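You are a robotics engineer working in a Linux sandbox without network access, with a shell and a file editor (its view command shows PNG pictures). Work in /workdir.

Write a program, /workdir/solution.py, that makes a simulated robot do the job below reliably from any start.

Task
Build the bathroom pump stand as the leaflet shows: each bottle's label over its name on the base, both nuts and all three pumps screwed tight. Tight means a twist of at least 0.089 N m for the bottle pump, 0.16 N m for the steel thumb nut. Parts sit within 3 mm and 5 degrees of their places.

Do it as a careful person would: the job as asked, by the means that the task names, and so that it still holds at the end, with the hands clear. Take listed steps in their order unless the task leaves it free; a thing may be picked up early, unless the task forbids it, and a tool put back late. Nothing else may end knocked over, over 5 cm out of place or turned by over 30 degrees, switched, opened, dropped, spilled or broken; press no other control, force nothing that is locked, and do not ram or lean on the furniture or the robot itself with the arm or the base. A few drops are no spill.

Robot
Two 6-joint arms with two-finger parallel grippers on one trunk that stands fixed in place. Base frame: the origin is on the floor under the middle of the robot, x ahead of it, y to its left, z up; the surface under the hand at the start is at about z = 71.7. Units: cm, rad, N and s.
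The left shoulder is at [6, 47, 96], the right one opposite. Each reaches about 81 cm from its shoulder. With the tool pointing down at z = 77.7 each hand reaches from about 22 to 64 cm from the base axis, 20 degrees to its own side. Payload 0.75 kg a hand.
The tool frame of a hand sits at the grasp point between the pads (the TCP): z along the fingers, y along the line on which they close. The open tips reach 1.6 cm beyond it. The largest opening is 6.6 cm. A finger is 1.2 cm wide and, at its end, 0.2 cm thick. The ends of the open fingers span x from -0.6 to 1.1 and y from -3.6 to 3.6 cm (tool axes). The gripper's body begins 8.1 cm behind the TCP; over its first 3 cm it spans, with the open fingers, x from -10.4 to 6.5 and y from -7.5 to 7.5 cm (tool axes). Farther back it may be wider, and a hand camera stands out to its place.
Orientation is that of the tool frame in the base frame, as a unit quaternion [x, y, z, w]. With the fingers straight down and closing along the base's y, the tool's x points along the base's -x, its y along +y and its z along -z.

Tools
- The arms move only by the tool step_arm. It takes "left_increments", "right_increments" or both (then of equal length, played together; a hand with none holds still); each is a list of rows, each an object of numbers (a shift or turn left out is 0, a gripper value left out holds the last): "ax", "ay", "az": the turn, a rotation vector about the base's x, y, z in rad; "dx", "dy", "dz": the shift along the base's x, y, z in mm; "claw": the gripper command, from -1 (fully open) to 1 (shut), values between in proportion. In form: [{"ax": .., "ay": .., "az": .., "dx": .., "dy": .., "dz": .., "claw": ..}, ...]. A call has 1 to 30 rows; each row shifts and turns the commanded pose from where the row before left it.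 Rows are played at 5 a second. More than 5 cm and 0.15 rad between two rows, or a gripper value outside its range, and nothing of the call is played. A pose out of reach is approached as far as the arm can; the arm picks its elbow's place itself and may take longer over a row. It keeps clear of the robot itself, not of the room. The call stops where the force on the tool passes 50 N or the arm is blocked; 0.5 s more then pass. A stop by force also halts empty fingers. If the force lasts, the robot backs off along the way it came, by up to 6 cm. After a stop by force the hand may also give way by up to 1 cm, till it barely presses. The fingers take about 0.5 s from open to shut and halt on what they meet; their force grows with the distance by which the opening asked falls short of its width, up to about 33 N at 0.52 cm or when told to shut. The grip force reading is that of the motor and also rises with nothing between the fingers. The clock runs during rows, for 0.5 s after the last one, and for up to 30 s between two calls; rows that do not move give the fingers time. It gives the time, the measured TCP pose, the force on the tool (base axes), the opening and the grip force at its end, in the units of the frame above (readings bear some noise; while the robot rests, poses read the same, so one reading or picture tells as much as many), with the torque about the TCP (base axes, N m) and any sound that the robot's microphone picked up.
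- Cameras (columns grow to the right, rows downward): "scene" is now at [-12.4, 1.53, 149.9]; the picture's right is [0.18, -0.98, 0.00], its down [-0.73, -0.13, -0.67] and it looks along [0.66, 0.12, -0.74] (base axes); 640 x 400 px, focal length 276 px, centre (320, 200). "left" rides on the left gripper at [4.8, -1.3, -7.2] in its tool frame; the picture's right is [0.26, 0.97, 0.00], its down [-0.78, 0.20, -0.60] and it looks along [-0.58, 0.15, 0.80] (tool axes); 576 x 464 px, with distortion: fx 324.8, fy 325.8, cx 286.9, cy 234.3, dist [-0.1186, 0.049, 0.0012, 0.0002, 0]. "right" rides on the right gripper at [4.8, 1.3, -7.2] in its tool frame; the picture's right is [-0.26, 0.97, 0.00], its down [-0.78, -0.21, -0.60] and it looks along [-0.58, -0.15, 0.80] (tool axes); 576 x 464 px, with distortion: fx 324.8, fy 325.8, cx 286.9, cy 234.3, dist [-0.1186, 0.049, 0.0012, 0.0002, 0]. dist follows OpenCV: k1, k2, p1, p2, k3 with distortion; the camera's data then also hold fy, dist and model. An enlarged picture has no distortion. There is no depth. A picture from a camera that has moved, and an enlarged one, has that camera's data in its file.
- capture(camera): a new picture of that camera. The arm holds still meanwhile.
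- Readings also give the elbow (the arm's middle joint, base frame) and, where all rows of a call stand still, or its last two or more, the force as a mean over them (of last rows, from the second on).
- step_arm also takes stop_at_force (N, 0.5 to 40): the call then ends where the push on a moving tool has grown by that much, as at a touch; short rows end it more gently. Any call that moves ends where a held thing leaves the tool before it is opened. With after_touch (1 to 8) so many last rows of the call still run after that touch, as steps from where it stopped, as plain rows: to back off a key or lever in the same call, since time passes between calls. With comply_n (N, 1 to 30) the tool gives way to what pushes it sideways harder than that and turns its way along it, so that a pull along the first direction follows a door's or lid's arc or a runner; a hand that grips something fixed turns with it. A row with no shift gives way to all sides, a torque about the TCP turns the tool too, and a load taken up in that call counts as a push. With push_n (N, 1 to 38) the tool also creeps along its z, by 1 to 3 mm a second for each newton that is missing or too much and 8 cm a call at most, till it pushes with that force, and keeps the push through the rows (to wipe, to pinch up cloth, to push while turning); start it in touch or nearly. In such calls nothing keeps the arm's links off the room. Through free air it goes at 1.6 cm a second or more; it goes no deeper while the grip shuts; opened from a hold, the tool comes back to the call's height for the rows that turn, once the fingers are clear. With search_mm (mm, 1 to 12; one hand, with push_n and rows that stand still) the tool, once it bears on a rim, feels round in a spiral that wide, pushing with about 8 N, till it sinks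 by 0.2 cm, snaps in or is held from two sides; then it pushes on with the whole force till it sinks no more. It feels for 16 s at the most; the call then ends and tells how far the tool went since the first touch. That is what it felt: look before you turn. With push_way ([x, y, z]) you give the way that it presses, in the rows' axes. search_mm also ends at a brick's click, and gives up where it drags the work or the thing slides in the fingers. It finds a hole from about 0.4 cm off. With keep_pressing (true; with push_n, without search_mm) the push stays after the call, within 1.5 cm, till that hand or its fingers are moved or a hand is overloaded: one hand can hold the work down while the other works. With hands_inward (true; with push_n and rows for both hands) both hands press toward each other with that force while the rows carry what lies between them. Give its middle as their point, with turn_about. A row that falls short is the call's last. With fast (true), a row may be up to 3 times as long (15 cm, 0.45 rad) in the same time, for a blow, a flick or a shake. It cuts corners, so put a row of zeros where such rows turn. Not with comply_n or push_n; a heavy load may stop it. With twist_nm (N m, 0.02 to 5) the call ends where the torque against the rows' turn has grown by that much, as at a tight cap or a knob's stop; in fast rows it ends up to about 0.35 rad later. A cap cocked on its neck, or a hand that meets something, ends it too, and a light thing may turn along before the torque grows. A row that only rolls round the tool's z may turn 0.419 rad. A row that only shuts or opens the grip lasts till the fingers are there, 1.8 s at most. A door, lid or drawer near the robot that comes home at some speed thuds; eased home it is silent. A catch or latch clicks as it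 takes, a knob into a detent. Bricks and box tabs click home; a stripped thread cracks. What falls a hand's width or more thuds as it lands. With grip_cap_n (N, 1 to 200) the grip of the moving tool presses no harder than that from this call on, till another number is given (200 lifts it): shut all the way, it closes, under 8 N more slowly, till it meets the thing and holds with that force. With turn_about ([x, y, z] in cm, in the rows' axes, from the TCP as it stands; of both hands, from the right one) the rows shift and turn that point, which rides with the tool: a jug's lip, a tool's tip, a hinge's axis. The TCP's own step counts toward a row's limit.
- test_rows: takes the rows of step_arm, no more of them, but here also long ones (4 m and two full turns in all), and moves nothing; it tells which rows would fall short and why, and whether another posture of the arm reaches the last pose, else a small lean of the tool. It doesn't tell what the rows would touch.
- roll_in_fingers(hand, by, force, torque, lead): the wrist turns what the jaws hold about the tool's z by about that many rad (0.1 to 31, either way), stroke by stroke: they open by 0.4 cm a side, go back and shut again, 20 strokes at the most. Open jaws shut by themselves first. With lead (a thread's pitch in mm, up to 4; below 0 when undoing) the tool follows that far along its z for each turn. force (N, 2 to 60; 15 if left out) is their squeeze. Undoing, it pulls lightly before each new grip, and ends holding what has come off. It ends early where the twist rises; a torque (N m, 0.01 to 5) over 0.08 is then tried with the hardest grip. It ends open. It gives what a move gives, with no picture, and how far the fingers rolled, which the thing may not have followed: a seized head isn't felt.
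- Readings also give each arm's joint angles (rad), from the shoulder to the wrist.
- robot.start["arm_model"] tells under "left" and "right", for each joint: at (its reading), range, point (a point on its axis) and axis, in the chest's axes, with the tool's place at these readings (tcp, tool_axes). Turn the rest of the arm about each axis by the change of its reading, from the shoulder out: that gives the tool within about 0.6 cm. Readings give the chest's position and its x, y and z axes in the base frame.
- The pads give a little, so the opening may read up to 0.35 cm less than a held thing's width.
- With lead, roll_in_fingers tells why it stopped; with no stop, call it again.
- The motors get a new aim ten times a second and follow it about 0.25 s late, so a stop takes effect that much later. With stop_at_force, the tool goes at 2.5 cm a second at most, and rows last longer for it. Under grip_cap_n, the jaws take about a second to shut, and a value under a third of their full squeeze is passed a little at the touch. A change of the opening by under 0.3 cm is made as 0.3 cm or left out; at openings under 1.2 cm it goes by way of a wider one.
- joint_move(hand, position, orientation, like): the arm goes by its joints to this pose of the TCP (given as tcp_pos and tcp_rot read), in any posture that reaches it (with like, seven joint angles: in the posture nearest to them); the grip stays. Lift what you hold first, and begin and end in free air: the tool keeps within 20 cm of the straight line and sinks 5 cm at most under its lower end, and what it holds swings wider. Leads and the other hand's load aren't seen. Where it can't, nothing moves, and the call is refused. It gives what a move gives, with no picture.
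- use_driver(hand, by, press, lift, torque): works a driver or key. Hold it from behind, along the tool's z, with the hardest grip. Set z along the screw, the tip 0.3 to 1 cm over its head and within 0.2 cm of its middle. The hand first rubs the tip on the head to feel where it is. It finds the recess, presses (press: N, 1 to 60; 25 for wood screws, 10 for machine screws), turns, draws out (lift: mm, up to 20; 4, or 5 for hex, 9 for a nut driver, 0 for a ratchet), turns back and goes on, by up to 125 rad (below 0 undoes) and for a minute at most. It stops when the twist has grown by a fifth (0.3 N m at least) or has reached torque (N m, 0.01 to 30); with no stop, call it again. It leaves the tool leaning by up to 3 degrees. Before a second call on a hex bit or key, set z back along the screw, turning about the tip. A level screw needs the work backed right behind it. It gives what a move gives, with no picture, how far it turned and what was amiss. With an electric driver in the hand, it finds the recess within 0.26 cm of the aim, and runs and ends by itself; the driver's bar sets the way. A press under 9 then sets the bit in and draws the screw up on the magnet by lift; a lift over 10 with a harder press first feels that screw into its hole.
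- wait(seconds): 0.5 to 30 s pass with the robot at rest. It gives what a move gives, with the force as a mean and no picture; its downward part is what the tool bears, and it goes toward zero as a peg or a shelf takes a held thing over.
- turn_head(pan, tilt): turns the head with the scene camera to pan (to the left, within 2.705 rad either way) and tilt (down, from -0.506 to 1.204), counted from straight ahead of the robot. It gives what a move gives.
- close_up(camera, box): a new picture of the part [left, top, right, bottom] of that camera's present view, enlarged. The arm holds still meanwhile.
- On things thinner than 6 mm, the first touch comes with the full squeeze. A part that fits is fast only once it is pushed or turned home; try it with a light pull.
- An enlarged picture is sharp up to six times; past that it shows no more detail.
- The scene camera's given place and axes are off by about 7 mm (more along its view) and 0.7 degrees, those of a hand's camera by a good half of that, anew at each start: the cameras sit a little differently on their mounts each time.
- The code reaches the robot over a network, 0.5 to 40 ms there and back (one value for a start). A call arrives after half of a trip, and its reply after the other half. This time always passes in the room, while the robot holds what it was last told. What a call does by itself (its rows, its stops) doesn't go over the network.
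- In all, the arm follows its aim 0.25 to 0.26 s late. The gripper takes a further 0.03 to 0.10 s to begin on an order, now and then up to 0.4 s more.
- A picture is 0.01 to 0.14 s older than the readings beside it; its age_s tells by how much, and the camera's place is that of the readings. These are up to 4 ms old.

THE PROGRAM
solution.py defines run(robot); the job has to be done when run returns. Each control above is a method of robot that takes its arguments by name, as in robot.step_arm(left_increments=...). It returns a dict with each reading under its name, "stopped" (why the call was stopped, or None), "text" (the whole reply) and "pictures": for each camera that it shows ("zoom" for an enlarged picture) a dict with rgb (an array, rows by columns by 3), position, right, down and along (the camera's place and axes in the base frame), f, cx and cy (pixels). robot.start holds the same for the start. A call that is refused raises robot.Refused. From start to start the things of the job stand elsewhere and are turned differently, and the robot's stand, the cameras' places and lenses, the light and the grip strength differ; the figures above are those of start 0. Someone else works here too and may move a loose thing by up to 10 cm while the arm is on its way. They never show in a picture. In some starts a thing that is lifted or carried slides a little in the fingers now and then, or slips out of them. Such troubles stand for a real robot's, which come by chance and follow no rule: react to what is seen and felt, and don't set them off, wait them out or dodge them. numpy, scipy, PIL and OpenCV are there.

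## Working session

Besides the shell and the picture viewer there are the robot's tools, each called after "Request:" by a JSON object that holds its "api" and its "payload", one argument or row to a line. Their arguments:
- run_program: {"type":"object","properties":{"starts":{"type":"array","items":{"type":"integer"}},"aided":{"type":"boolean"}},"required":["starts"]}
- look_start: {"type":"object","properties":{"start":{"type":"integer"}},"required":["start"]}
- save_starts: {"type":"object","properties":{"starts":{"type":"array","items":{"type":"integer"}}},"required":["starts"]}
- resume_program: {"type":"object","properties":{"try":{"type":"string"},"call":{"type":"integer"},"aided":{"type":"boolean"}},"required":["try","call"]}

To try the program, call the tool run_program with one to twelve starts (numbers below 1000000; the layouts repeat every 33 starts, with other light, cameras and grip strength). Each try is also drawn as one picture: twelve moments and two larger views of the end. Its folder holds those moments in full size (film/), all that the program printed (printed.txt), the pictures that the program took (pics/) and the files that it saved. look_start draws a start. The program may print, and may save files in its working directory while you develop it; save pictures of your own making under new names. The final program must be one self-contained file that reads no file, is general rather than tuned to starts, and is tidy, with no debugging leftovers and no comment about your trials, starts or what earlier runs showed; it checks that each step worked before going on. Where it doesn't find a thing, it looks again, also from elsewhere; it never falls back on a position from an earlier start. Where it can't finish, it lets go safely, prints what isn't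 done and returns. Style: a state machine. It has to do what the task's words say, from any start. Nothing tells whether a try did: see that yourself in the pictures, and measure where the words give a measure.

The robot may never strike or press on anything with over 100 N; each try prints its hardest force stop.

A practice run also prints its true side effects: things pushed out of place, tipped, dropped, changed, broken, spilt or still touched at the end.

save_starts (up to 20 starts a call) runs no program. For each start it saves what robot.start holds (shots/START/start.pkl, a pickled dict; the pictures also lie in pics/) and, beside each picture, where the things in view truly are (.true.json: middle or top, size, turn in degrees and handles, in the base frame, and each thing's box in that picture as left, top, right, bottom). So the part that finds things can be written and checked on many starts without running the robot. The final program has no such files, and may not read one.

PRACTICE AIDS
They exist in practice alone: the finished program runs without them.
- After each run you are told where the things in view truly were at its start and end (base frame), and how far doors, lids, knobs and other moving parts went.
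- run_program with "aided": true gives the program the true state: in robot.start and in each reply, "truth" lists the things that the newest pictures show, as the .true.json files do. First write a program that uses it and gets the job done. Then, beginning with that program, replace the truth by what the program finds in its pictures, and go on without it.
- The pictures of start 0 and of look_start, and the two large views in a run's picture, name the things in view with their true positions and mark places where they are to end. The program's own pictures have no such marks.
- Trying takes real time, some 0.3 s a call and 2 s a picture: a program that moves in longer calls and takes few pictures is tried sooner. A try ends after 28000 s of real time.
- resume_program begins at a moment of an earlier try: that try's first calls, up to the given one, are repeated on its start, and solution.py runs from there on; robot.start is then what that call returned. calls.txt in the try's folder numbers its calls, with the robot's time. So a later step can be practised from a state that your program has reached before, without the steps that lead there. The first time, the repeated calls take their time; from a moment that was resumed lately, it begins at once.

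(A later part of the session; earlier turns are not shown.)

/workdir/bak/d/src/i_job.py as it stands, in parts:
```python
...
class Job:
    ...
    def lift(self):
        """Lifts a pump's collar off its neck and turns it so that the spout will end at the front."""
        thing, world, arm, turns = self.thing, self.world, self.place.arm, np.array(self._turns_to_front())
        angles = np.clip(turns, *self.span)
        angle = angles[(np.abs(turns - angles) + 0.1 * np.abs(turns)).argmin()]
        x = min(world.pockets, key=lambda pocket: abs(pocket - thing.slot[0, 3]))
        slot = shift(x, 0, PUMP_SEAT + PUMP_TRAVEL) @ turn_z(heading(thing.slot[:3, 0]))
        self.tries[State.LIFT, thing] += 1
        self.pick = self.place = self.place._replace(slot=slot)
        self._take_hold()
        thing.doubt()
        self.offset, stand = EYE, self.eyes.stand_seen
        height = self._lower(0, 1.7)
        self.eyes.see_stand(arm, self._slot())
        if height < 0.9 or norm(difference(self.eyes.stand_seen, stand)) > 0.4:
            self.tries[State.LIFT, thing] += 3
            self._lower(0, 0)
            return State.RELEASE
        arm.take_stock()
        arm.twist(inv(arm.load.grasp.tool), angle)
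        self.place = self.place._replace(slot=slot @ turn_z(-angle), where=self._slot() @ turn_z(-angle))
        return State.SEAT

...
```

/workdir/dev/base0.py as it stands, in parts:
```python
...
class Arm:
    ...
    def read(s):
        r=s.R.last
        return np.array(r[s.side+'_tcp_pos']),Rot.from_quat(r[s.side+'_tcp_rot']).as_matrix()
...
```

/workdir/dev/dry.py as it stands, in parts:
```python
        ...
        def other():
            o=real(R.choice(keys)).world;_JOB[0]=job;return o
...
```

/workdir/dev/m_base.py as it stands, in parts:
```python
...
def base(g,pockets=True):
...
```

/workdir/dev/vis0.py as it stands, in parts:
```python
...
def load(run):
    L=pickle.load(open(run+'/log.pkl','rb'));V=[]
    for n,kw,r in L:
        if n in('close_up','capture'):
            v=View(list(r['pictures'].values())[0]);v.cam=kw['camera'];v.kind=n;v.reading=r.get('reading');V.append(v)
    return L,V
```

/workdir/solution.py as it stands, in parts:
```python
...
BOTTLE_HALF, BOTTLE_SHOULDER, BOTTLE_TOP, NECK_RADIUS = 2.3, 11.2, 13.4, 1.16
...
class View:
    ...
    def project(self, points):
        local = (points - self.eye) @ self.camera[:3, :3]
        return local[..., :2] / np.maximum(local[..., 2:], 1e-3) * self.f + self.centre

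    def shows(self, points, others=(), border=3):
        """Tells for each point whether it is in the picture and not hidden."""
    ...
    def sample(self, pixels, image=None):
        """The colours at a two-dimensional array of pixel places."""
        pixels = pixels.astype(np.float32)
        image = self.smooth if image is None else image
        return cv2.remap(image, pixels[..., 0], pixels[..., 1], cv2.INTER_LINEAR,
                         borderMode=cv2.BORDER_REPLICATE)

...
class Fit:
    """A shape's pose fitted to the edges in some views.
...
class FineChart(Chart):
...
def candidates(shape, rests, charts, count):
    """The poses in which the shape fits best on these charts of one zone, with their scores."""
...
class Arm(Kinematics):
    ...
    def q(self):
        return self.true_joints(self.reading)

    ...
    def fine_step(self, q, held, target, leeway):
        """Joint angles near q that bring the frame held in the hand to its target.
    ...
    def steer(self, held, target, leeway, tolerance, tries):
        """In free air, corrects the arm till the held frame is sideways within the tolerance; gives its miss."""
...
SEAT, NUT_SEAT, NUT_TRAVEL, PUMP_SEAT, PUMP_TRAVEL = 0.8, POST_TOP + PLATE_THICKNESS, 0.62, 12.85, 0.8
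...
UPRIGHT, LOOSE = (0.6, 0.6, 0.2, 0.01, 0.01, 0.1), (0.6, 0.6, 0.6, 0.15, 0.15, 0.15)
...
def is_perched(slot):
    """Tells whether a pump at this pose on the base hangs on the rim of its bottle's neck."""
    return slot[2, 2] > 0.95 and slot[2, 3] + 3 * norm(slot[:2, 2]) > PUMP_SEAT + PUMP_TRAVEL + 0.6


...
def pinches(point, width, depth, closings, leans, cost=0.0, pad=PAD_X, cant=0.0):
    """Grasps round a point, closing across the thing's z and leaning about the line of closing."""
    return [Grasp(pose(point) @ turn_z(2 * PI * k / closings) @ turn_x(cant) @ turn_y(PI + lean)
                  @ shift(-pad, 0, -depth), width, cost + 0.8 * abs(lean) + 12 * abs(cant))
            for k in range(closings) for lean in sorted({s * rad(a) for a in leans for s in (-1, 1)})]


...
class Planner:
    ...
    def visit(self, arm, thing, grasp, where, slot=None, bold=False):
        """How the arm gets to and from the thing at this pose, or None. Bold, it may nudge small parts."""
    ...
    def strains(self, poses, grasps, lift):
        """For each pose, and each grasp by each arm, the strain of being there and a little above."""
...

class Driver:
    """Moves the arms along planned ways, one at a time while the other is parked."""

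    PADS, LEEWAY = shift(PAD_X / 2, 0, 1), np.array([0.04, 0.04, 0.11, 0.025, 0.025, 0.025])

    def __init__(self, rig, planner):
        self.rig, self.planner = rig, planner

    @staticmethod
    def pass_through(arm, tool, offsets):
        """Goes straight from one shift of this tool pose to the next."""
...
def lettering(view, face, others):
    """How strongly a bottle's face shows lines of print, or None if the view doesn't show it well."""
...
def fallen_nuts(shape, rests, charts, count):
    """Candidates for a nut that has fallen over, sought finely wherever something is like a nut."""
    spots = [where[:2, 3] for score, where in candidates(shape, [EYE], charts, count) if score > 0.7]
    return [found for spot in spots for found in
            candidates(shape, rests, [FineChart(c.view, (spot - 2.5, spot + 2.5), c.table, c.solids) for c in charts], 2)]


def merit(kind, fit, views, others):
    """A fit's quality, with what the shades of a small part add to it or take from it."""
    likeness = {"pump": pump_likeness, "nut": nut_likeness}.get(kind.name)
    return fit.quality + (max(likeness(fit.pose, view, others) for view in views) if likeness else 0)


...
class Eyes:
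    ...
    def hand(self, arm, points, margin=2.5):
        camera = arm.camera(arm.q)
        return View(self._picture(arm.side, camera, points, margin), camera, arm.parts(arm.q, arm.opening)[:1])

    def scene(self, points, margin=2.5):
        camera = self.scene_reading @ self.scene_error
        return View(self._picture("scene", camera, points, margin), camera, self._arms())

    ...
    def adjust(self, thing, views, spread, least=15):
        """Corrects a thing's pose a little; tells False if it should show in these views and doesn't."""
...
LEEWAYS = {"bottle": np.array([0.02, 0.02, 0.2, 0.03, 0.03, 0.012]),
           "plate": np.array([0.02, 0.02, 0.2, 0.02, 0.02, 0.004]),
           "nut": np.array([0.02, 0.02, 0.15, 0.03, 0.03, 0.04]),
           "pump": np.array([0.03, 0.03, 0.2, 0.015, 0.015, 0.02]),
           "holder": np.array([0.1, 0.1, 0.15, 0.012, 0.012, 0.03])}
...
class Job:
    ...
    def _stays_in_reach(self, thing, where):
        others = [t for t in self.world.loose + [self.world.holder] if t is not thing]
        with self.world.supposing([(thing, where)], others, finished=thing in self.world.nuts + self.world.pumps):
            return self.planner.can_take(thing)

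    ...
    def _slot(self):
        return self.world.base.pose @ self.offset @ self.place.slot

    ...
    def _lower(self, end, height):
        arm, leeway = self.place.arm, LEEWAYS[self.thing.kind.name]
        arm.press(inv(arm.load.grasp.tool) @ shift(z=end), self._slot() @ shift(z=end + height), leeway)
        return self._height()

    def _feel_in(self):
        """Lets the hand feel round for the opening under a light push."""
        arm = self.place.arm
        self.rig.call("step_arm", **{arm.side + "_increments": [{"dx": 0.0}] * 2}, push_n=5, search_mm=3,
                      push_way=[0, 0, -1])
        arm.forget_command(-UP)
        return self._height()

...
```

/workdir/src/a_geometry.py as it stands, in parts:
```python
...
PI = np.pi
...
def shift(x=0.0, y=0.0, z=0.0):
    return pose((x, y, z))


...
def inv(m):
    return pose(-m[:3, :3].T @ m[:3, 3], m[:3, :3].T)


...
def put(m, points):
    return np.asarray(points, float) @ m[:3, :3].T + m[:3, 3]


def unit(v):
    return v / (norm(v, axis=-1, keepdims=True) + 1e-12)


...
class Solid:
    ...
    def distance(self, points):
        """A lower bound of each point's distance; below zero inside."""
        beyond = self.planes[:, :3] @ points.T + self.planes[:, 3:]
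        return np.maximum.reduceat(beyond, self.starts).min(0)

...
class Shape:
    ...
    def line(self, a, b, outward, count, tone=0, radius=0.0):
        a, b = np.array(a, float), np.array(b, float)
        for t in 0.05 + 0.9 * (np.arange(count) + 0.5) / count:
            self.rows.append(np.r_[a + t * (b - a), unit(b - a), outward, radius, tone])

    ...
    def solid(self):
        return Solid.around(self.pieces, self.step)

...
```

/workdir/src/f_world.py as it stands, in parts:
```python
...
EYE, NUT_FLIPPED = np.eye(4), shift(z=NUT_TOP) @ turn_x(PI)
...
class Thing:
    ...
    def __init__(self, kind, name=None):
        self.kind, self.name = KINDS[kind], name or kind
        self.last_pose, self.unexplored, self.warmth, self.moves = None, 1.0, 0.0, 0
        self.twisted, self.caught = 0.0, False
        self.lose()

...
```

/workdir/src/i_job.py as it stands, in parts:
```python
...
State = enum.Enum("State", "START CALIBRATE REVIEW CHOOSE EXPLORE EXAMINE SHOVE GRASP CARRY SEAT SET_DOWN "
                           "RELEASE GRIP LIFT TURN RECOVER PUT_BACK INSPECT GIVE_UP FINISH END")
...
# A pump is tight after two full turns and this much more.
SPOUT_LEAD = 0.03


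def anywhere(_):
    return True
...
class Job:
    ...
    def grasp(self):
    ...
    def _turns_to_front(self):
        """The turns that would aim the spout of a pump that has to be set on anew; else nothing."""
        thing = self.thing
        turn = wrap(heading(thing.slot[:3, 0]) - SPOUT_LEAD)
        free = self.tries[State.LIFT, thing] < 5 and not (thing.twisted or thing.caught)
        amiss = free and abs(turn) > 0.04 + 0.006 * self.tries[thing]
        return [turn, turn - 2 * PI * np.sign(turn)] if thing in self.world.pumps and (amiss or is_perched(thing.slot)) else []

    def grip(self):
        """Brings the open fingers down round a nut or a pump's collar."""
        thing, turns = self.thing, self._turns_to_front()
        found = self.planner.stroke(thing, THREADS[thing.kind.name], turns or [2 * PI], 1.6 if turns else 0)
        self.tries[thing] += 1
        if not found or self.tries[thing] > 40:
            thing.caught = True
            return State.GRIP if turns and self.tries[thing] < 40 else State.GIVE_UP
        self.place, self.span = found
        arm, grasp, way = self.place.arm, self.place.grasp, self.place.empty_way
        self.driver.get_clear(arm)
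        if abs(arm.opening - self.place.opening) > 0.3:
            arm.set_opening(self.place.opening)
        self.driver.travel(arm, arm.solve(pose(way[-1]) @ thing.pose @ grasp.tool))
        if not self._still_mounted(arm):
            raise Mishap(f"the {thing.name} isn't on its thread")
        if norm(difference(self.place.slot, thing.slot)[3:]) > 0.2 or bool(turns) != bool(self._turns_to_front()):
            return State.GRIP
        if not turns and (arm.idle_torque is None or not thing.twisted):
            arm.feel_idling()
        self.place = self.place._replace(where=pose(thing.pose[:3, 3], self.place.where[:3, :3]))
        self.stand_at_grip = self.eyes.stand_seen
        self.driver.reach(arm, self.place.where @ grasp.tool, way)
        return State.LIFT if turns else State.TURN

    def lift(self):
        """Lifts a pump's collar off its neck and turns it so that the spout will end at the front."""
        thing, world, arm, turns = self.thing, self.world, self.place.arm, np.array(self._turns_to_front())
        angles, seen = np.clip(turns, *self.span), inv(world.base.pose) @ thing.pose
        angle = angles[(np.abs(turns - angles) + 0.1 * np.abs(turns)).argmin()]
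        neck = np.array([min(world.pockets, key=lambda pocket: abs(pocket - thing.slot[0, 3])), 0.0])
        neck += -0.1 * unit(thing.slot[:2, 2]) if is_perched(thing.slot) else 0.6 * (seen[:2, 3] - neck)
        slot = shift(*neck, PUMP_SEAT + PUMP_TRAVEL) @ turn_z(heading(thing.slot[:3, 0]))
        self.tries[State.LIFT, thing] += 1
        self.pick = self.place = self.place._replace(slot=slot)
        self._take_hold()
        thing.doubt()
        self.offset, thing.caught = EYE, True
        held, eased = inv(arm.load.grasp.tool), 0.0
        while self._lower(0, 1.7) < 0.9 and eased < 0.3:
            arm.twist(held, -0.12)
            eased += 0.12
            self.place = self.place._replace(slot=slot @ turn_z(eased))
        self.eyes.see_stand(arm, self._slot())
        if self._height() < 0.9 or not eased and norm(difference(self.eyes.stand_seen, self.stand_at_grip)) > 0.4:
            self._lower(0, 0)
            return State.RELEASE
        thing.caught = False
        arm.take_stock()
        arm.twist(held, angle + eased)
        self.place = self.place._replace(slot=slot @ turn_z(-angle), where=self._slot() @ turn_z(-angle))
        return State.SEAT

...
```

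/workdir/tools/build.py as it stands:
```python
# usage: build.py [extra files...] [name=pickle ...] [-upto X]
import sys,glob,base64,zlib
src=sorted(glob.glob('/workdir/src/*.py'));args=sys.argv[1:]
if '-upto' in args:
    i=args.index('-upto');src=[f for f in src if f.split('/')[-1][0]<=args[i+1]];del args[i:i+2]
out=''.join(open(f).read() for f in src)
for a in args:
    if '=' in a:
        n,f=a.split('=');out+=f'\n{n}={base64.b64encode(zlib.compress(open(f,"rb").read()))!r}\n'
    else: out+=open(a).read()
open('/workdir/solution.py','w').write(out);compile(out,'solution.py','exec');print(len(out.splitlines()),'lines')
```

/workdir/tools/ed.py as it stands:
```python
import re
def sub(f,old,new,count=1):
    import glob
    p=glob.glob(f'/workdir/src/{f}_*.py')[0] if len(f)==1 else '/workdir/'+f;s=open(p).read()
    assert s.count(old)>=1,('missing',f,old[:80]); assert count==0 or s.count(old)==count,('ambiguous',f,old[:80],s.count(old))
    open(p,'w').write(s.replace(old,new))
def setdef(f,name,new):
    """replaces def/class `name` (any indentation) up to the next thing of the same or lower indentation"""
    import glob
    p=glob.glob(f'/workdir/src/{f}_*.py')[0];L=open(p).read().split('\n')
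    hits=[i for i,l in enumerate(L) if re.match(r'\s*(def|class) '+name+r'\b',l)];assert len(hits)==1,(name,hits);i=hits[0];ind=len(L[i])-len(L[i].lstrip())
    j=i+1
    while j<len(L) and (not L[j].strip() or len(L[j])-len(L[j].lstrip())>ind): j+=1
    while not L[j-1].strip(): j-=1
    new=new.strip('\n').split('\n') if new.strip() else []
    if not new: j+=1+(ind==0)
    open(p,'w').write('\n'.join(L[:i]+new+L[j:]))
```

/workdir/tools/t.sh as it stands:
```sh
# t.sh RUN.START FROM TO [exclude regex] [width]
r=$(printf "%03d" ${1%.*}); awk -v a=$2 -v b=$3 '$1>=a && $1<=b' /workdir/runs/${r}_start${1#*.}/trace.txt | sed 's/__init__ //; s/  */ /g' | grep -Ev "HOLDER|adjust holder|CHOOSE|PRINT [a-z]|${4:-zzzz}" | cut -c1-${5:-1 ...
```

```bash
cd /workdir && python3 - <<'E'
exec(open('/workdir/tools/ed.py').read())
sub('i','free = self.tries[State.LIFT, thing] < 5 and not (thing.twisted or thing.caught)','free = self.tries[State.LIFT, thing] < LIFTS and not thing.twisted')
sub('i','''            thing.caught = True
            return State.GRIP if''','''            self.tries[State.LIFT, thing] = LIFTS
            return State.GRIP if''')
sub('i','''        self.tries[State.LIFT, thing] += 1
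''','''        self.tries[State.LIFT, thing] += 3
''')
sub('i','''        self.offset, thing.caught = EYE, True
        held, eased = inv(arm.load.grasp.tool), 0.0
''','''        self.offset, held, eased = EYE, inv(arm.load.grasp.tool), 0.0
''')
sub('i','''        thing.caught = False
''','''        self.tries[State.LIFT, thing] -= 2
''')
sub('i','''SPOUT_LEAD = 0.03
''','''SPOUT_LEAD = 0.03
# How often a pump may be set on anew; a lift in which it catches counts threefold.
LIFTS = 7
''')
sub('f','''        self.last_pose, self.unexplored, self.warmth, self.moves = None, 1.0, 0.0, 0
        self.twisted, self.caught = 0.0, False
''','''        self.last_pose, self.unexplored, self.warmth, self.moves, self.twisted = None, 1.0, 0.0, 0, 0.0
''')
E
grep -n caught src/*.py dev/trace.py; sh tools/t.sh 51.180 50 490 'fit<|steer|press|find |see_stand|twist|lower|RECOVER|REVIEW|SEAT|CARRY|see_load|!! EXAMINE| EXAMINE|EXPLORE' 220 | cut -c1-150 | head -70
```

```text
 62 109 examine shampoo None w0.00 frontFalse 
 75 132 examine shampoo None w0.00 frontFalse 
 91 168 examine shampoo None w0.00 frontFalse 
 106 195 examine pump0 (44.71,-26.94,72.69 y30.6 t89.7) ERR[ 0.12 -0.3 0.11] y-173 t89 w0.00 frontTrue 
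 110 199 examine pump1 (53.68,-27.20,72.69 y-136.7 t89.7) ERR[ 0.31 -0.34 0.03] y-46 t90 w0.00 frontTrue 
 114 204 examine pump2 None w0.00 frontTrue 
 125 219 examine conditioner (31.97,44.87,73.51 y21.1 t90.3) ERR[ 0.62 -0.41 -0.02] y-69 t90 w0.06 frontTrue cpu4
 129 227 examine plate (44.10,28.48,72.78 y106.1 t0.0) ERR[ 0.5 -0.42 0.03] y-74 t0 w0.00 frontTrue cpu7
 133 240 examine body (35.40,63.73,71.15 y-174.1 t0.4) ERR[ 0.8 -0.42 -0.05] y-173 t0 w0.69 frontTrue cpu4
 137 249 examine nut1 (47.20,10.92,71.19 y-0.0 t0.1) ERR[ 0.4 -0.38 -0.01] y114 t0 w0.00 frontTrue cpu4
 141 258 examine nut0 (59.02,12.00,71.19 y0.0 t0.1) ERR[ 0.32 -0.5 -0.01] y-106 t0 w0.00 frontTrue cpu4
 146 272 examine holder (49.36,-12.33,71.18 y102.1 t0.2) ERR[ 0.35 -0.25 -0.07] y-78 t0 w0.00 frontTrue 
 150 277 examine pump2 (46.47,-11.17,73.55 y79.3 t89.4) ERR[ 0.26 -0.39 -0. ] y169 t90 w0.00 frontTrue 
 167 297 examine shampoo None w0.00 frontFalse 
 180 311 examine shampoo None w0.00 frontFalse 
 193 325 examine shampoo None w0.00 frontFalse 
 206 338 examine shampoo None w0.00 frontFalse 
 219 353 examine shampoo None w0.00 frontFalse 
 241 375 examine shampoo None w0.00 frontFalse 
 254 386 examine shampoo None w0.00 frontFalse 
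 267 398 examine shampoo None w0.00 frontFalse 
 280 410 examine shampoo None w0.00 frontFalse 
 296 428 examine shampoo (37.15,33.80,75.59 y33.0 t90.4) ERR[ 0.67 -0.44 -0.05] y105 t90 w-0.29 frontTrue 
 296 428 SHOVE -
 303 437 set_opening left 0.0 -> 1.16 grip33.2 
 315 450 route body l w4.6 t1 o2.0 c0.2 @37,34 -> l w4.6 t0 o2.0 c0.2 @30,34 
 315 450 GRASP body
 318 456 adjust body True (37.12,33.73,75.62 y33.2 t89.9) ERR[ 0.63 -0.49 0.03] y105 t90 
 323 463 set_opening left 0.0 -> 4.51 grip33.1 
 327 469 SET_DOWN body
 330 472 RELEASE body
 337 482 examine body (29.43,34.21,73.47 y-59.7 t89.8) ERR[ 0.51 -0.27 -0.01] y121 t90 w-0.34 frontTrue 
 341 486 examine plate (44.13,28.42,72.77 y106.2 t0.3) ERR[ 0.53 -0.48 0.02] y-74 t0 w0.00 frontTrue 
 341 486 route body l w2.3 t45 o1.4 c3.5 @29,34 -> l w2.3 t55 o2.2 c1.3 slot6 
 341 486 GRASP body
 344 492 adjust body True (29.58,34.11,73.49 y-59.7 t89.4) ERR[ 0.66 -0.38 0.05] y121 t90 
 348 497 set_opening left 0.0 -> 2.16 grip33.6 
 361 508 RELEASE body
 366 512 fit_mounted body (6.25,0.04,0.77 y0.0 t0.1) TRUE z0.8 y0 t0 
 372 512 route conditioner l w4.6 t0 o2.0 c0.3 @32,45 -> l w4.6 t0 o2.0 c0.2 @29,33 
 372 512 GRASP conditioner
 375 517 adjust conditioner True (32.10,44.93,73.56 y21.1 t89.7) ERR[ 0.75 -0.36 0.1 ] y-69 t90 
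 379 523 set_opening left 0.0 -> 4.51 grip33.2 
 380 526 !! GRASP conditioner Mishap('stopped in row 9 (left hand): the held thing left the tool; the commanded pose is now the measured one') @ play<
 389 530 fit_mounted conditioner None TRUE z0.8 y0 t0 
 393 536 examine conditioner (32.46,45.41,73.51 y14.3 t90.2) ERR[ 0.56 -0.44 -0.02] y-76 t90 w0.02 frontTrue 
 393 536 route conditioner l w4.6 t1 o2.0 c0.3 @32,45 -> l w4.6 t0 o2.0 c0.2 @29,33 
 393 536 GRASP conditioner
 396 542 adjust conditioner True (32.71,45.46,73.55 y14.4 t89.6) ERR[ 0.8 -0.37 0.1 ] y-76 t90 
 400 547 set_opening left 0.0 -> 4.51 grip33.3 
 404 552 SET_DOWN conditioner
 407 556 RELEASE conditioner
 414 563 examine conditioner (28.87,32.87,73.63 y89.7 t90.9) ERR[ 0.6 -0.33 0.03] y0 t90 w0.08 frontTrue 
 414 563 route conditioner l w2.3 t36 o2.2 c0.7 @29,33 -> l w2.3 t55 o2.2 c0.6 slot0 
 414 563 GRASP conditioner
 417 569 adjust conditioner True (28.95,32.78,73.65 y89.4 t89.7) ERR[ 0.72 -0.42 0.18] y0 t90 
 421 574 set_opening left 0.0 -> 2.16 grip32.7 
 422 577 !! GRASP conditioner Mishap('stopped in row 9 (left hand): the held thing left the tool; the commanded pose is now the measured one') @ play<
 431 580 fit_mounted conditioner None TRUE z0.8 y0 t0 
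 435 587 examine conditioner (27.60,35.19,73.51 y98.2 t90.1) ERR[ 0.65 -0.28 -0.01] y-112 t90 w0.08 frontTrue 
 435 587 route conditioner l w2.3 t52 o2.2 c4.9 @28,35 -> l w2.3 t40 o2.2 c1.4 slot0 
 435 587 GRASP conditioner
 438 592 adjust conditioner True (27.59,35.38,73.52 y98.2 t89.7) ERR[ 0.63 -0.09 0.05] y-112 t90 
 445 600 set_opening left 0.0 -> 2.21 grip33.2 
 446 603 !! GRASP conditioner Mishap('stopped in row 10 (left hand): the held thing left the tool; the commanded pose is now the measured one') @ play
 455 607 fit_mounted conditioner None TRUE z0.8 y0 t0 
 459 614 examine conditioner None w0.08 frontFalse 
 467 618 fit_mounted conditioner None TRUE z0.8 y0 t0 
 471 625 examine conditioner None w0.08 frontFalse 
 479 629 fit_mounted conditioner None TRUE z0.8 y0 t0 
```

```bash
cd /workdir && sh tools/t.sh 51.291 170 225 'fit<|find |see_stand|twist|see_load' 220 | cut -c1-150 | head -40; sh tools/t.sh 51.291 730 775 'fit<|find |see_stand|twist' 220 | cut -c1-170 | head -50
```

```text
 172 277 route shampoo l w4.6 t20 o2.0 c0.2 @60,30 -> l w4.6 t20 o0.8 c1.3 slot-6 
 172 277 GRASP shampoo
 175 281 adjust shampoo True (60.00,29.78,72.28 y-23.0 t0.2) ERR[ 0.93 -1.01 -0.02] y-23 t0 
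 177 284 steer 1 steps, miss d[0.12 -0.01 0.04|0.1 0.4 0.3] 
 179 287 !! GRASP shampoo Mishap('the fingers have met something') @ reach<grasp
 179 287 RECOVER shampoo
 181 292 REVIEW shampoo
 187 292 EXAMINE shampoo
 191 299 examine shampoo (59.88,29.67,72.22 y-23.3 t0.3) ERR[ 0.8 -1.1 -0.08] y-23 t0 w0.68 frontTrue 
 191 299 route shampoo l w4.6 t20 o2.0 c0.2 @60,30 -> l w4.6 t20 o0.8 c1.3 slot-6 
 191 299 GRASP shampoo
 194 303 adjust shampoo True (59.96,29.73,72.28 y-22.9 t0.2) ERR[ 0.88 -1.06 -0.02] y-23 t0 
 195 305 steer 0 steps, miss d[-0.07 -0.04 -0.13|0.0 -0.0 -0.0] 
 200 310 steer 4 steps, miss d[0.14 0.00 0.14|-0.1 0.0 -0.1] 
 201 312 set_opening left 0.0 -> 4.48 grip32.8 
 202 314 CARRY shampoo
 205 318 SEAT shampoo
 215 323 steer 4 steps, miss d[0.05 0.00 0.16|-0.2 0.4 0.6] 
 216 325 press miss d[-0.06 -0.00 -0.03|0.2 0.7 -0.2] F[-4.8, 10.3, 1.0] 
 216 325 lower to 0.50 at 0.47 
 217 326 press miss d[0.02 -0.01 0.38|0.4 0.5 -0.1] F[-10.7, 19.9, 4.4] 
 217 326 lower to -0.30 at 0.08 
 217 326 RELEASE shampoo
 219 329 !! RELEASE shampoo Mishap('the arm has no straight way to its aim') @ line<pass_through<release
 219 329 RECOVER shampoo
 221 336 REVIEW shampoo
 734 852 fit_mounted pump1 (0.09,0.39,14.10 y77.1 t7.4) TRUE z14.2 y75 t6 
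 734 852 GRIP pump1
 734 852 stroke pump1 r w3.0 t7 o1.4 c0.0 slot0 [-2.2 0.6] for [ 1.32 -4.97] 
 737 856 fit_mounted pump1 (-0.02,0.19,14.06 y74.8 t5.9) TRUE z14.2 y75 t6 
 738 858 steer 0 steps, miss d[-0.12 0.02 -0.18|-0.4 0.2 0.2] 
 741 861 steer 2 steps, miss d[-0.01 -0.04 0.01|-0.1 0.2 -0.1] 
 741 861 LIFT pump1
 742 862 set_opening right 0.0 -> 2.93 grip33.2 
 743 864 press miss d[0.08 0.06 0.06|0.4 -0.5 -0.0] F[-10.8, -16.3, -2.1] 
 743 864 lower to 1.70 at 1.76 
 746 865 SEAT pump1
 748 865 !! SEAT pump1 Mishap('the arm has no straight way to its aim') @ line<pass_through<seat
 748 865 RECOVER pump1
 748 865 RELEASE pump1
 750 867 !! RELEASE pump1 Mishap('the arm has no straight way to its aim') @ line<pass_through<release
 750 867 RECOVER pump1
 752 873 REVIEW pump1
 758 873 EXAMINE pump1
 762 879 fit_mounted pump1 (-0.08,0.11,14.03 y41.7 t7.1) TRUE z14.2 y41 t6 
 762 879 examine pump1 (37.21,2.69,86.39 y150.1 t7.1) ERR[ 0.57 -0.65 -0.02] y150 t6 w0.00 frontTrue 
 762 879 GRIP pump1
 762 879 stroke pump1 l w3.0 t7 o1.4 c0.0 slot-0 [-4.1 1.7] for [ 0.7 -5.58] 
 766 884 fit_mounted pump1 (-0.04,0.23,14.06 y42.7 t5.9) TRUE z14.2 y41 t6 
 768 887 steer 1 steps, miss d[0.04 -0.04 -0.09|-0.2 0.0 0.0] 
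 771 891 steer 2 steps, miss d[0.09 0.02 0.02|0.1 -0.2 0.0] 
 771 891 LIFT pump1
 772 892 set_opening left 0.0 -> 2.93 grip32.7 
 773 894 press miss d[0.12 -0.06 0.11|-0.8 -0.8 0.0] F[4.5, -6.5, -3.0] 
 773 894 lower to 1.70 at 1.81 
```

```bash
cd /workdir && for r in 49 50 51; do python3 tools/tq.py $r | awk '{if ($NF<20 || $5!="T") print}'; done | cut -c1-150; python3 tools/tq.py 51 | head -3; python3 tools/build.py; awk 'length>120' solution.py | wc -l; awk 'length>110' solution.py | wc -l; python3 -m pyflakes solution.py 2>&1 | head; python3 - <<'E'
import ast,re,collections
s=open('/workdir/solution.py').read();t=ast.parse(s)
names=collections.Counter(re.findall(r'\w+',s))
for n in ast.walk(t):
    if isinstance(n,(ast.FunctionDef,ast.ClassDef)) and names[n.name]<2: print('unused def',n.name)
    if isinstance(n,ast.Name) and isinstance(n.ctx,ast.Store) and names[n.id]<2: print('unused var',n.id,n.lineno)
    if isinstance(n,ast.Attribute) and isinstance(n.ctx,ast.Store) and names[n.attr]<2: print('unused attr',n.attr,n.lineno)
E
```

```text
100 418 nut1 38.3 T grip33.2 i0.10 base-4 slipnan | -0 1 -3 6 13 14 22 29 27
100 619 nut0 38.1 T grip33.9 i0.11 base-1 slipnan | -7 -4 -4 3 21 17 26 19 37
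100 773 pump2 12.6 T grip19.1 i0.08 base-1 slip1 | -2 2 -0 8 4 8 10 10 28
3019 lines
18
130
python3.13: No module named pyflakes
unused def angle_between
unused def choose
unused def shove
unused def carry
unused def set_down
unused def release
unused def recover
unused def put_back
unused def inspect
unused def give_up
unused def finish
```

```bash
cd /workdir && sed -n 1,45p src/a_geometry.py; cat tools/build.py; cat tools/tq.py
```

```text
"""Builds the bathroom pump stand: three bottles, the collar plate, two nuts, three pumps.

Lengths are in cm, angles in rad; a pose is a 4 x 4 matrix in the robot's base frame.
"""
import collections
import contextlib
import enum
import functools
import itertools

import cv2
import numpy as np
from scipy.optimize import least_squares
from scipy.sparse.csgraph import dijkstra
from scipy.spatial import ConvexHull
from scipy.spatial.transform import Rotation

# ---------------------------------------------------------------------------------------------
# Geometry
# ---------------------------------------------------------------------------------------------

PI = np.pi
UP = np.array([0.0, 0.0, 1.0])
norm = np.linalg.norm
rad = np.radians


def pose(place=(0, 0, 0), axes=np.eye(3)):
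    result = np.eye(4)
    result[:3, :3], result[:3, 3] = axes, place
    return result


def shift(x=0.0, y=0.0, z=0.0):
    return pose((x, y, z))


def turn_x(angle):
    c, s = np.cos(angle), np.sin(angle)
    return np.array([[1, 0, 0, 0], [0, c, -s, 0], [0, s, c, 0], [0, 0, 0, 1]])


def turn_y(angle):
    c, s = np.cos(angle), np.sin(angle)
    return np.array([[c, 0, s, 0], [0, 1, 0, 0], [-s, 0, c, 0], [0, 0, 0, 1]])
# usage: build.py [extra files...] [name=pickle ...] [-upto X]
import sys,glob,base64,zlib
src=sorted(glob.glob('/workdir/src/*.py'));args=sys.argv[1:]
if '-upto' in args:
    i=args.index('-upto');src=[f for f in src if f.split('/')[-1][0]<=args[i+1]];del args[i:i+2]
out=''.join(open(f).read() for f in src)
for a in args:
    if '=' in a:
        n,f=a.split('=');out+=f'\n{n}={base64.b64encode(zlib.compress(open(f,"rb").read()))!r}\n'
    else: out+=open(a).read()
open('/workdir/solution.py','w').write(out);compile(out,'solution.py','exec');print(len(out.splitlines()),'lines')
# tq.py RUN [starts]: last torques before each stop, with true turn of part and base
import sys,glob,re,pickle,numpy as np
w180=lambda a:(a+180)%360-180
for d in sorted(glob.glob('/workdir/runs/%03d_start*'%int(sys.argv[1])),key=lambda d:int(d.split('start')[1])):
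    if sys.argv[2:] and d.split('start')[1] not in sys.argv[2:]: continue
    T=[];w='';L={x[0]:x for x in pickle.load(open(d+'/log.pkl','rb'))[1] if not isinstance(x[3],str)}
    def tr(n,step,key,near):
        while n in L:
            r=L[n][3];c=[t for t in r.get('truth',[]) if t['name'].startswith(key)] if r['pictures'] else []
            if c:
                t=min(c,key=lambda t:np.linalg.norm(np.array(t['centre'][:2])-near))
                if key.startswith('pump') or np.linalg.norm(np.array(t['centre'][:2])-near)<3.5: return t['yaw']
            n+=step
        return np.nan
    for l in open(d+'/trace.txt'):
        p=l.split()
        if len(p)<4: continue
        if p[2]=='TURN': w=p[3];T=[];n0=int(p[0])
        if p[2]=='set_opening': side=p[3];g=p[7]
        if p[2]=='twist': T.append(float(p[5]))
        if p[2]=='screw' and p[4]=='True':
            i=float(p[10]);n=int(p[0]);near=np.array(L[n][3][side+'_tcp_pos'][:2]);key='steel' if w[0]=='n' else 'bottle pump'
            hand=abs(np.degrees(L[n][3][side+'_joint angles'][6]-L[n0+1][3][side+'_joint angles'][6]))
            slip=w180(hand+tr(n,1,key,near)-tr(n0,-1,key,near)) if w[0]=='p' else np.nan
            print(d.split('start')[1],p[0],w,p[6],p[8][0],g,f"i{i:.2f} base{w180(tr(n,1,'pump stand b',near)-tr(n0,-1,'pump stand b',near)):.0f} slip{slip:.0f} |",' '.join(f'{100*(t-i):.0f}' for t in T[-9:]))
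```

```bash
cd /workdir && grep -n 'angle_between' dev/trace.py dev/*.py | head -3; awk 'length>120 {print FILENAME":"FNR": "$0}' src/*.py; sed -n 45,122p src/a_geometry.py
```

```text
src/e_arm.py:300:             path = [self.fine_step(np.r_[q[:3], exact[3:]], held, target, leeway) for exact, target in zip(path, targets)]
src/f_world.py:250:                     gap = min([6] + [o.distance(points).min() for o in others if (high > o.low).all() and (low < o.high).all()])
src/g_plan.py:47:                  for grasp in pinches((x, 0, 10.3), 5.0, 0.7 - 2.5 * abs(cant), 2, (0, 15, 30, 45), 0.6 * abs(x), cant=cant)]
src/g_plan.py:175:         return any(self.visit(hands[k][0], thing, hands[k][1], thing.pose) for k in strains.argsort() if strains[k] < 20)
src/g_plan.py:292:         scatter = np.random.default_rng(0).normal(size=(90, 6)) * np.outer(np.linspace(0.05, 0.3, 90), (1, 1, 1, 2, 2, 2))
src/h_eyes.py:83:     if unit(points[28, 20] - view.eye) @ face[:3, 1] < 0.3 or not view.shows(points[::5, ::13].reshape(-1, 3), others).all():
src/h_eyes.py:119:             candidates(shape, rests, [FineChart(c.view, (spot - 2.5, spot + 2.5), c.table, c.solids) for c in charts], 2)]
src/h_eyes.py:137:             strip = np.log(view.sample(view.project(line[shown, None] + np.outer(np.arange(0.2, 0.57, 0.04), outward))) + 20)
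src/h_eyes.py:363:         singly = (merit(kind, Fit(kind.sketch, fit.pose, [view], UPRIGHT, 0.4, others), [view], others) for view in views)
src/h_eyes.py:375:         band = np.vstack([put(face, [(x, -BOTTLE_HALF, z) for x in (-1.2, 0, 1.2) for z in (9.3, 10.2)]) for face in faces])
src/h_eyes.py:378:         readings = [[mark for mark in (lettering(view, face, others) for view in views) if mark is not None] for face in faces]
src/h_eyes.py:468:         far, near = self.scene(np.vstack([points, load.solid.points]) if load else points, 0.5), self.hand(arm, points, 20)
src/i_job.py:157:             if thing.solid and thing.solid.gap(world.base.solid, 14) < 14 and not self._stays_in_reach(thing, thing.pose):
src/i_job.py:243:         if not self.eyes.adjust(thing, [self.eyes.hand(arm, thing.solid.points)], (0.25, 0.25, 0.06, 0.015, 0.015, 0.03)):
src/i_job.py:311:             aimed = self._lower(gate.end, gate.into) < gate.within or (misses % 3 == 2 and self._feel_in() < gate.within)
src/i_job.py:335:         arm.steer(inv(arm.load.grasp.tool) @ shift(z=gate.end), self._slot() @ aim, LEEWAYS[self.thing.kind.name], 0.08, 5)
src/i_job.py:384:         return [turn, turn - 2 * PI * np.sign(turn)] if thing in self.world.pumps and (amiss or is_perched(thing.slot)) else []
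src/i_job.py:552:         undone = [f"the {t.name} isn't {'in place' if t.slot is None else 'tight'}" for t in self.world.parts if not t.done]
    return np.array([[c, 0, s, 0], [0, 1, 0, 0], [-s, 0, c, 0], [0, 0, 0, 1]])


def turn_z(angle):
    c, s = np.cos(angle), np.sin(angle)
    return np.array([[c, -s, 0, 0], [s, c, 0, 0], [0, 0, 1, 0], [0, 0, 0, 1]])


def inv(m):
    return pose(-m[:3, :3].T @ m[:3, 3], m[:3, :3].T)


def from_vector(v):
    """The pose of a shift and a rotation vector."""
    return pose(v[:3], cv2.Rodrigues(np.array(v[3:6], float))[0])


def to_vector(m):
    return np.r_[m[:3, 3], Rotation.from_matrix(m[:3, :3]).as_rotvec()]


def nudged(m, v):
    """The pose m shifted by v[:3] and turned by v[3:] about its own origin, in outer axes."""
    return pose(m[:3, 3] + v[:3], from_vector(v)[:3, :3] @ m[:3, :3])


def difference(a, b):
    """The nudge that takes pose b to pose a."""
    return to_vector(pose(a[:3, 3] - b[:3, 3], a[:3, :3] @ b[:3, :3].T))


def lever(m, pivot):
    """The matrix that tells a nudge of pose m as a nudge of the pivot, in the pivot's own axes."""
    result = np.eye(6)
    result[:3, 3:] = np.cross(np.eye(3), pivot[:3, 3] - m[:3, 3]).T
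    return np.kron(np.eye(2), pivot[:3, :3].T) @ result


def put(m, points):
    return np.asarray(points, float) @ m[:3, :3].T + m[:3, 3]


def unit(v):
    return v / (norm(v, axis=-1, keepdims=True) + 1e-12)


def wrap(angle, period=2 * PI):
    return (angle + period / 2) % period - period / 2


def heading(v):
    return np.arctan2(v[1], v[0])


def angle_between(a, b):
    return np.arccos(np.clip(unit(a) @ unit(b), -1, 1))


def spaced(a, b, step):
    """Points from a to b, both included, no farther apart than step."""
    a, b = np.asarray(a, float), np.asarray(b, float)
    return np.linspace(a, b, int(np.ceil(norm(b - a) / step - 1e-9)) + 1)


def levelled(m):
    """The pose m with its z axis set upright."""
    return pose(m[:3, 3]) @ turn_z(heading(m[:3, 0]))


def box_corners(low, high):
    return np.array(list(itertools.product(*zip(low, high))), float)


def disc_corners(x, y, z, radius, count=12):
    angle = np.arange(count) * 2 * PI / count
    return np.c_[x + radius * np.cos(angle), y + radius * np.sin(angle), np.full(count, z)]
```

```bash
cd /workdir && python3 - <<'E'
exec(open('/workdir/tools/ed.py').read())
setdef('a','angle_between','')
sub('a','''"""Builds the bathroom pump stand: three bottles, the collar plate, two nuts, three pumps.

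Lengths''','''"""Builds the bathroom pump stand: three bottles, the collar plate, two nuts, three pumps.

The class Job, at the end, is the state machine:

    START, CALIBRATE        park the arms; learn the errors of arms and cameras from the base
    REVIEW, CHOOSE          look over the table and pick the next step, in the leaflet's order
    EXPLORE, EXAMINE        seek what is hidden; measure what has been found
    SHOVE                   slide the empty base if the arms can't work where it stands
    GRASP, CARRY, SEAT      bring a part into its slot, or by SET_DOWN to where it can be taken anew
    RELEASE                 let go, and see that the part stays
    GRIP, LIFT, TURN        aim a pump's spout; screw a nut or a pump tight, stroke by stroke
    RECOVER, PUT_BACK       after a mishap: free the hands and look again
    INSPECT, GIVE_UP        check the whole stand; or put the holder back and stop
    FINISH                  park the arms and tell what isn't done

Lengths''')
sub('e','''            path = [self.fine_step(np.r_[q[:3], exact[3:]], held, target, leeway) for exact, target in zip(path, targets)]
''','''            path = [self.fine_step(np.r_[q[:3], exact[3:]], held, target, leeway)
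                    for exact, target in zip(path, targets)]
''')
sub('f','''                    gap = min([6] + [o.distance(points).min() for o in others if (high > o.low).all() and (low < o.high).all()])
''','''                    near = [other for other in others if (high > other.low).all() and (low < other.high).all()]
                    gap = min([6] + [other.distance(points).min() for other in near])
''')
sub('g','''                 for grasp in pinches((x, 0, 10.3), 5.0, 0.7 - 2.5 * abs(cant), 2, (0, 15, 30, 45), 0.6 * abs(x), cant=cant)]
''','''                 for grasp in pinches((x, 0, 10.3), 5.0, 0.7 - 2.5 * abs(cant), 2, (0, 15, 30, 45),
                                      0.6 * abs(x), cant=cant)]
''')
sub('g','''        return any(self.visit(hands[k][0], thing, hands[k][1], thing.pose) for k in strains.argsort() if strains[k] < 20)
''','''        easiest = [hands[k] for k in strains.argsort() if strains[k] < 20]
        return any(self.visit(arm, thing, grasp, thing.pose) for arm, grasp in easiest)
''')
sub('g','''        scatter = np.random.default_rng(0).normal(size=(90, 6)) * np.outer(np.linspace(0.05, 0.3, 90), (1, 1, 1, 2, 2, 2))
''','''        scatter = np.random.default_rng(0).normal(scale=np.outer(np.linspace(0.05, 0.3, 90), (1, 1, 1, 2, 2, 2)))
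''')
sub('h','''    if unit(points[28, 20] - view.eye) @ face[:3, 1] < 0.3 or not view.shows(points[::5, ::13].reshape(-1, 3), others).all():
''','''    facing = unit(points[28, 20] - view.eye) @ face[:3, 1]
    if facing < 0.3 or not view.shows(points[::5, ::13].reshape(-1, 3), others).all():
''')
sub('h','''    spots = [where[:2, 3] for score, where in candidates(shape, [EYE], charts, count) if score > 0.7]
    return [found for spot in spots for found in
            candidates(shape, rests, [FineChart(c.view, (spot - 2.5, spot + 2.5), c.table, c.solids) for c in charts], 2)]
''','''    zones = [(where[:2, 3] - 2.5, where[:2, 3] + 2.5)
             for score, where in candidates(shape, [EYE], charts, count) if score > 0.7]
    return [found for zone in zones
            for found in candidates(shape, rests, [FineChart(c.view, zone, c.table, c.solids) for c in charts], 2)]
''')
sub('h','''            strip = np.log(view.sample(view.project(line[shown, None] + np.outer(np.arange(0.2, 0.57, 0.04), outward))) + 20)
''','''            points = line[shown, None] + np.outer(np.arange(0.2, 0.57, 0.04), outward)
            strip = np.log(view.sample(view.project(points)) + 20)
''')
sub('h','''        singly = (merit(kind, Fit(kind.sketch, fit.pose, [view], UPRIGHT, 0.4, others), [view], others) for view in views)
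''','''        singly = (merit(kind, Fit(kind.sketch, fit.pose, [view], UPRIGHT, 0.4, others), [view], others)
                  for view in views)
''')
sub('h','''        band = np.vstack([put(face, [(x, -BOTTLE_HALF, z) for x in (-1.2, 0, 1.2) for z in (9.3, 10.2)]) for face in faces])
''','''        band = np.vstack([put(face, [(x, -BOTTLE_HALF, z) for x in (-1.2, 0, 1.2) for z in (9.3, 10.2)])
                          for face in faces])
''')
sub('h','''        readings = [[mark for mark in (lettering(view, face, others) for view in views) if mark is not None] for face in faces]
''','''        readings = [[mark for mark in (lettering(view, face, others) for view in views) if mark is not None]
                    for face in faces]
''')
sub('h','''        far, near = self.scene(np.vstack([points, load.solid.points]) if load else points, 0.5), self.hand(arm, points, 20)
''','''        far = self.scene(np.vstack([points, load.solid.points]) if load else points, 0.5)
        near = self.hand(arm, points, 20)
''')
sub('i','''            if thing.solid and thing.solid.gap(world.base.solid, 14) < 14 and not self._stays_in_reach(thing, thing.pose):
''','''            near = thing.solid and thing.solid.gap(world.base.solid, 14) < 14
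            if near and not self._stays_in_reach(thing, thing.pose):
''')
sub('i','''        if not self.eyes.adjust(thing, [self.eyes.hand(arm, thing.solid.points)], (0.25, 0.25, 0.06, 0.015, 0.015, 0.03)):
''','''        view = self.eyes.hand(arm, thing.solid.points)
        if not self.eyes.adjust(thing, [view], (0.25, 0.25, 0.06, 0.015, 0.015, 0.03)):
''')
sub('i','''            aimed = self._lower(gate.end, gate.into) < gate.within or (misses % 3 == 2 and self._feel_in() < gate.within)
''','''            aimed = (self._lower(gate.end, gate.into) < gate.within
                     or misses % 3 == 2 and self._feel_in() < gate.within)
''')
sub('i','''        arm.steer(inv(arm.load.grasp.tool) @ shift(z=gate.end), self._slot() @ aim, LEEWAYS[self.thing.kind.name], 0.08, 5)
''','''        held = inv(arm.load.grasp.tool) @ shift(z=gate.end)
        arm.steer(held, self._slot() @ aim, LEEWAYS[self.thing.kind.name], 0.08, 5)
''')
sub('i','''        return [turn, turn - 2 * PI * np.sign(turn)] if thing in self.world.pumps and (amiss or is_perched(thing.slot)) else []
''','''        if thing in self.world.pumps and (amiss or is_perched(thing.slot)):
            return [turn, turn - 2 * PI * np.sign(turn)]
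        return []
''')
sub('i','''        undone = [f"the {t.name} isn't {'in place' if t.slot is None else 'tight'}" for t in self.world.parts if not t.done]
''','''        undone = [f"the {t.name} isn't {'in place' if t.slot is None else 'tight'}"
                  for t in self.world.parts if not t.done]
''')
sub('h','''

class Driver:''','''

# ---------------------------------------------------------------------------------------------
# Going along the ways
# ---------------------------------------------------------------------------------------------

class Driver:''')
E
python3 tools/build.py && awk 'length>120' solution.py | wc -l; grep -n -B3 -A3 'def spaced' src/a_geometry.py; grep -n -i -E '#.*(start [0-9]|run [0-9]|trial|layout|debug|TODO)' solution.py; python3 tools/build.py dev/trace.py; sh tools/bak.sh o > /dev/null
```

```text
3050 lines
0
109-    return np.arctan2(v[1], v[0])
110-
111-
112:def spaced(a, b, step):
113-    """Points from a to b, both included, no farther apart than step."""
114-    a, b = np.asarray(a, float), np.asarray(b, float)
115-    return np.linspace(a, b, int(np.ceil(norm(b - a) / step - 1e-9)) + 1)
3189 lines
```

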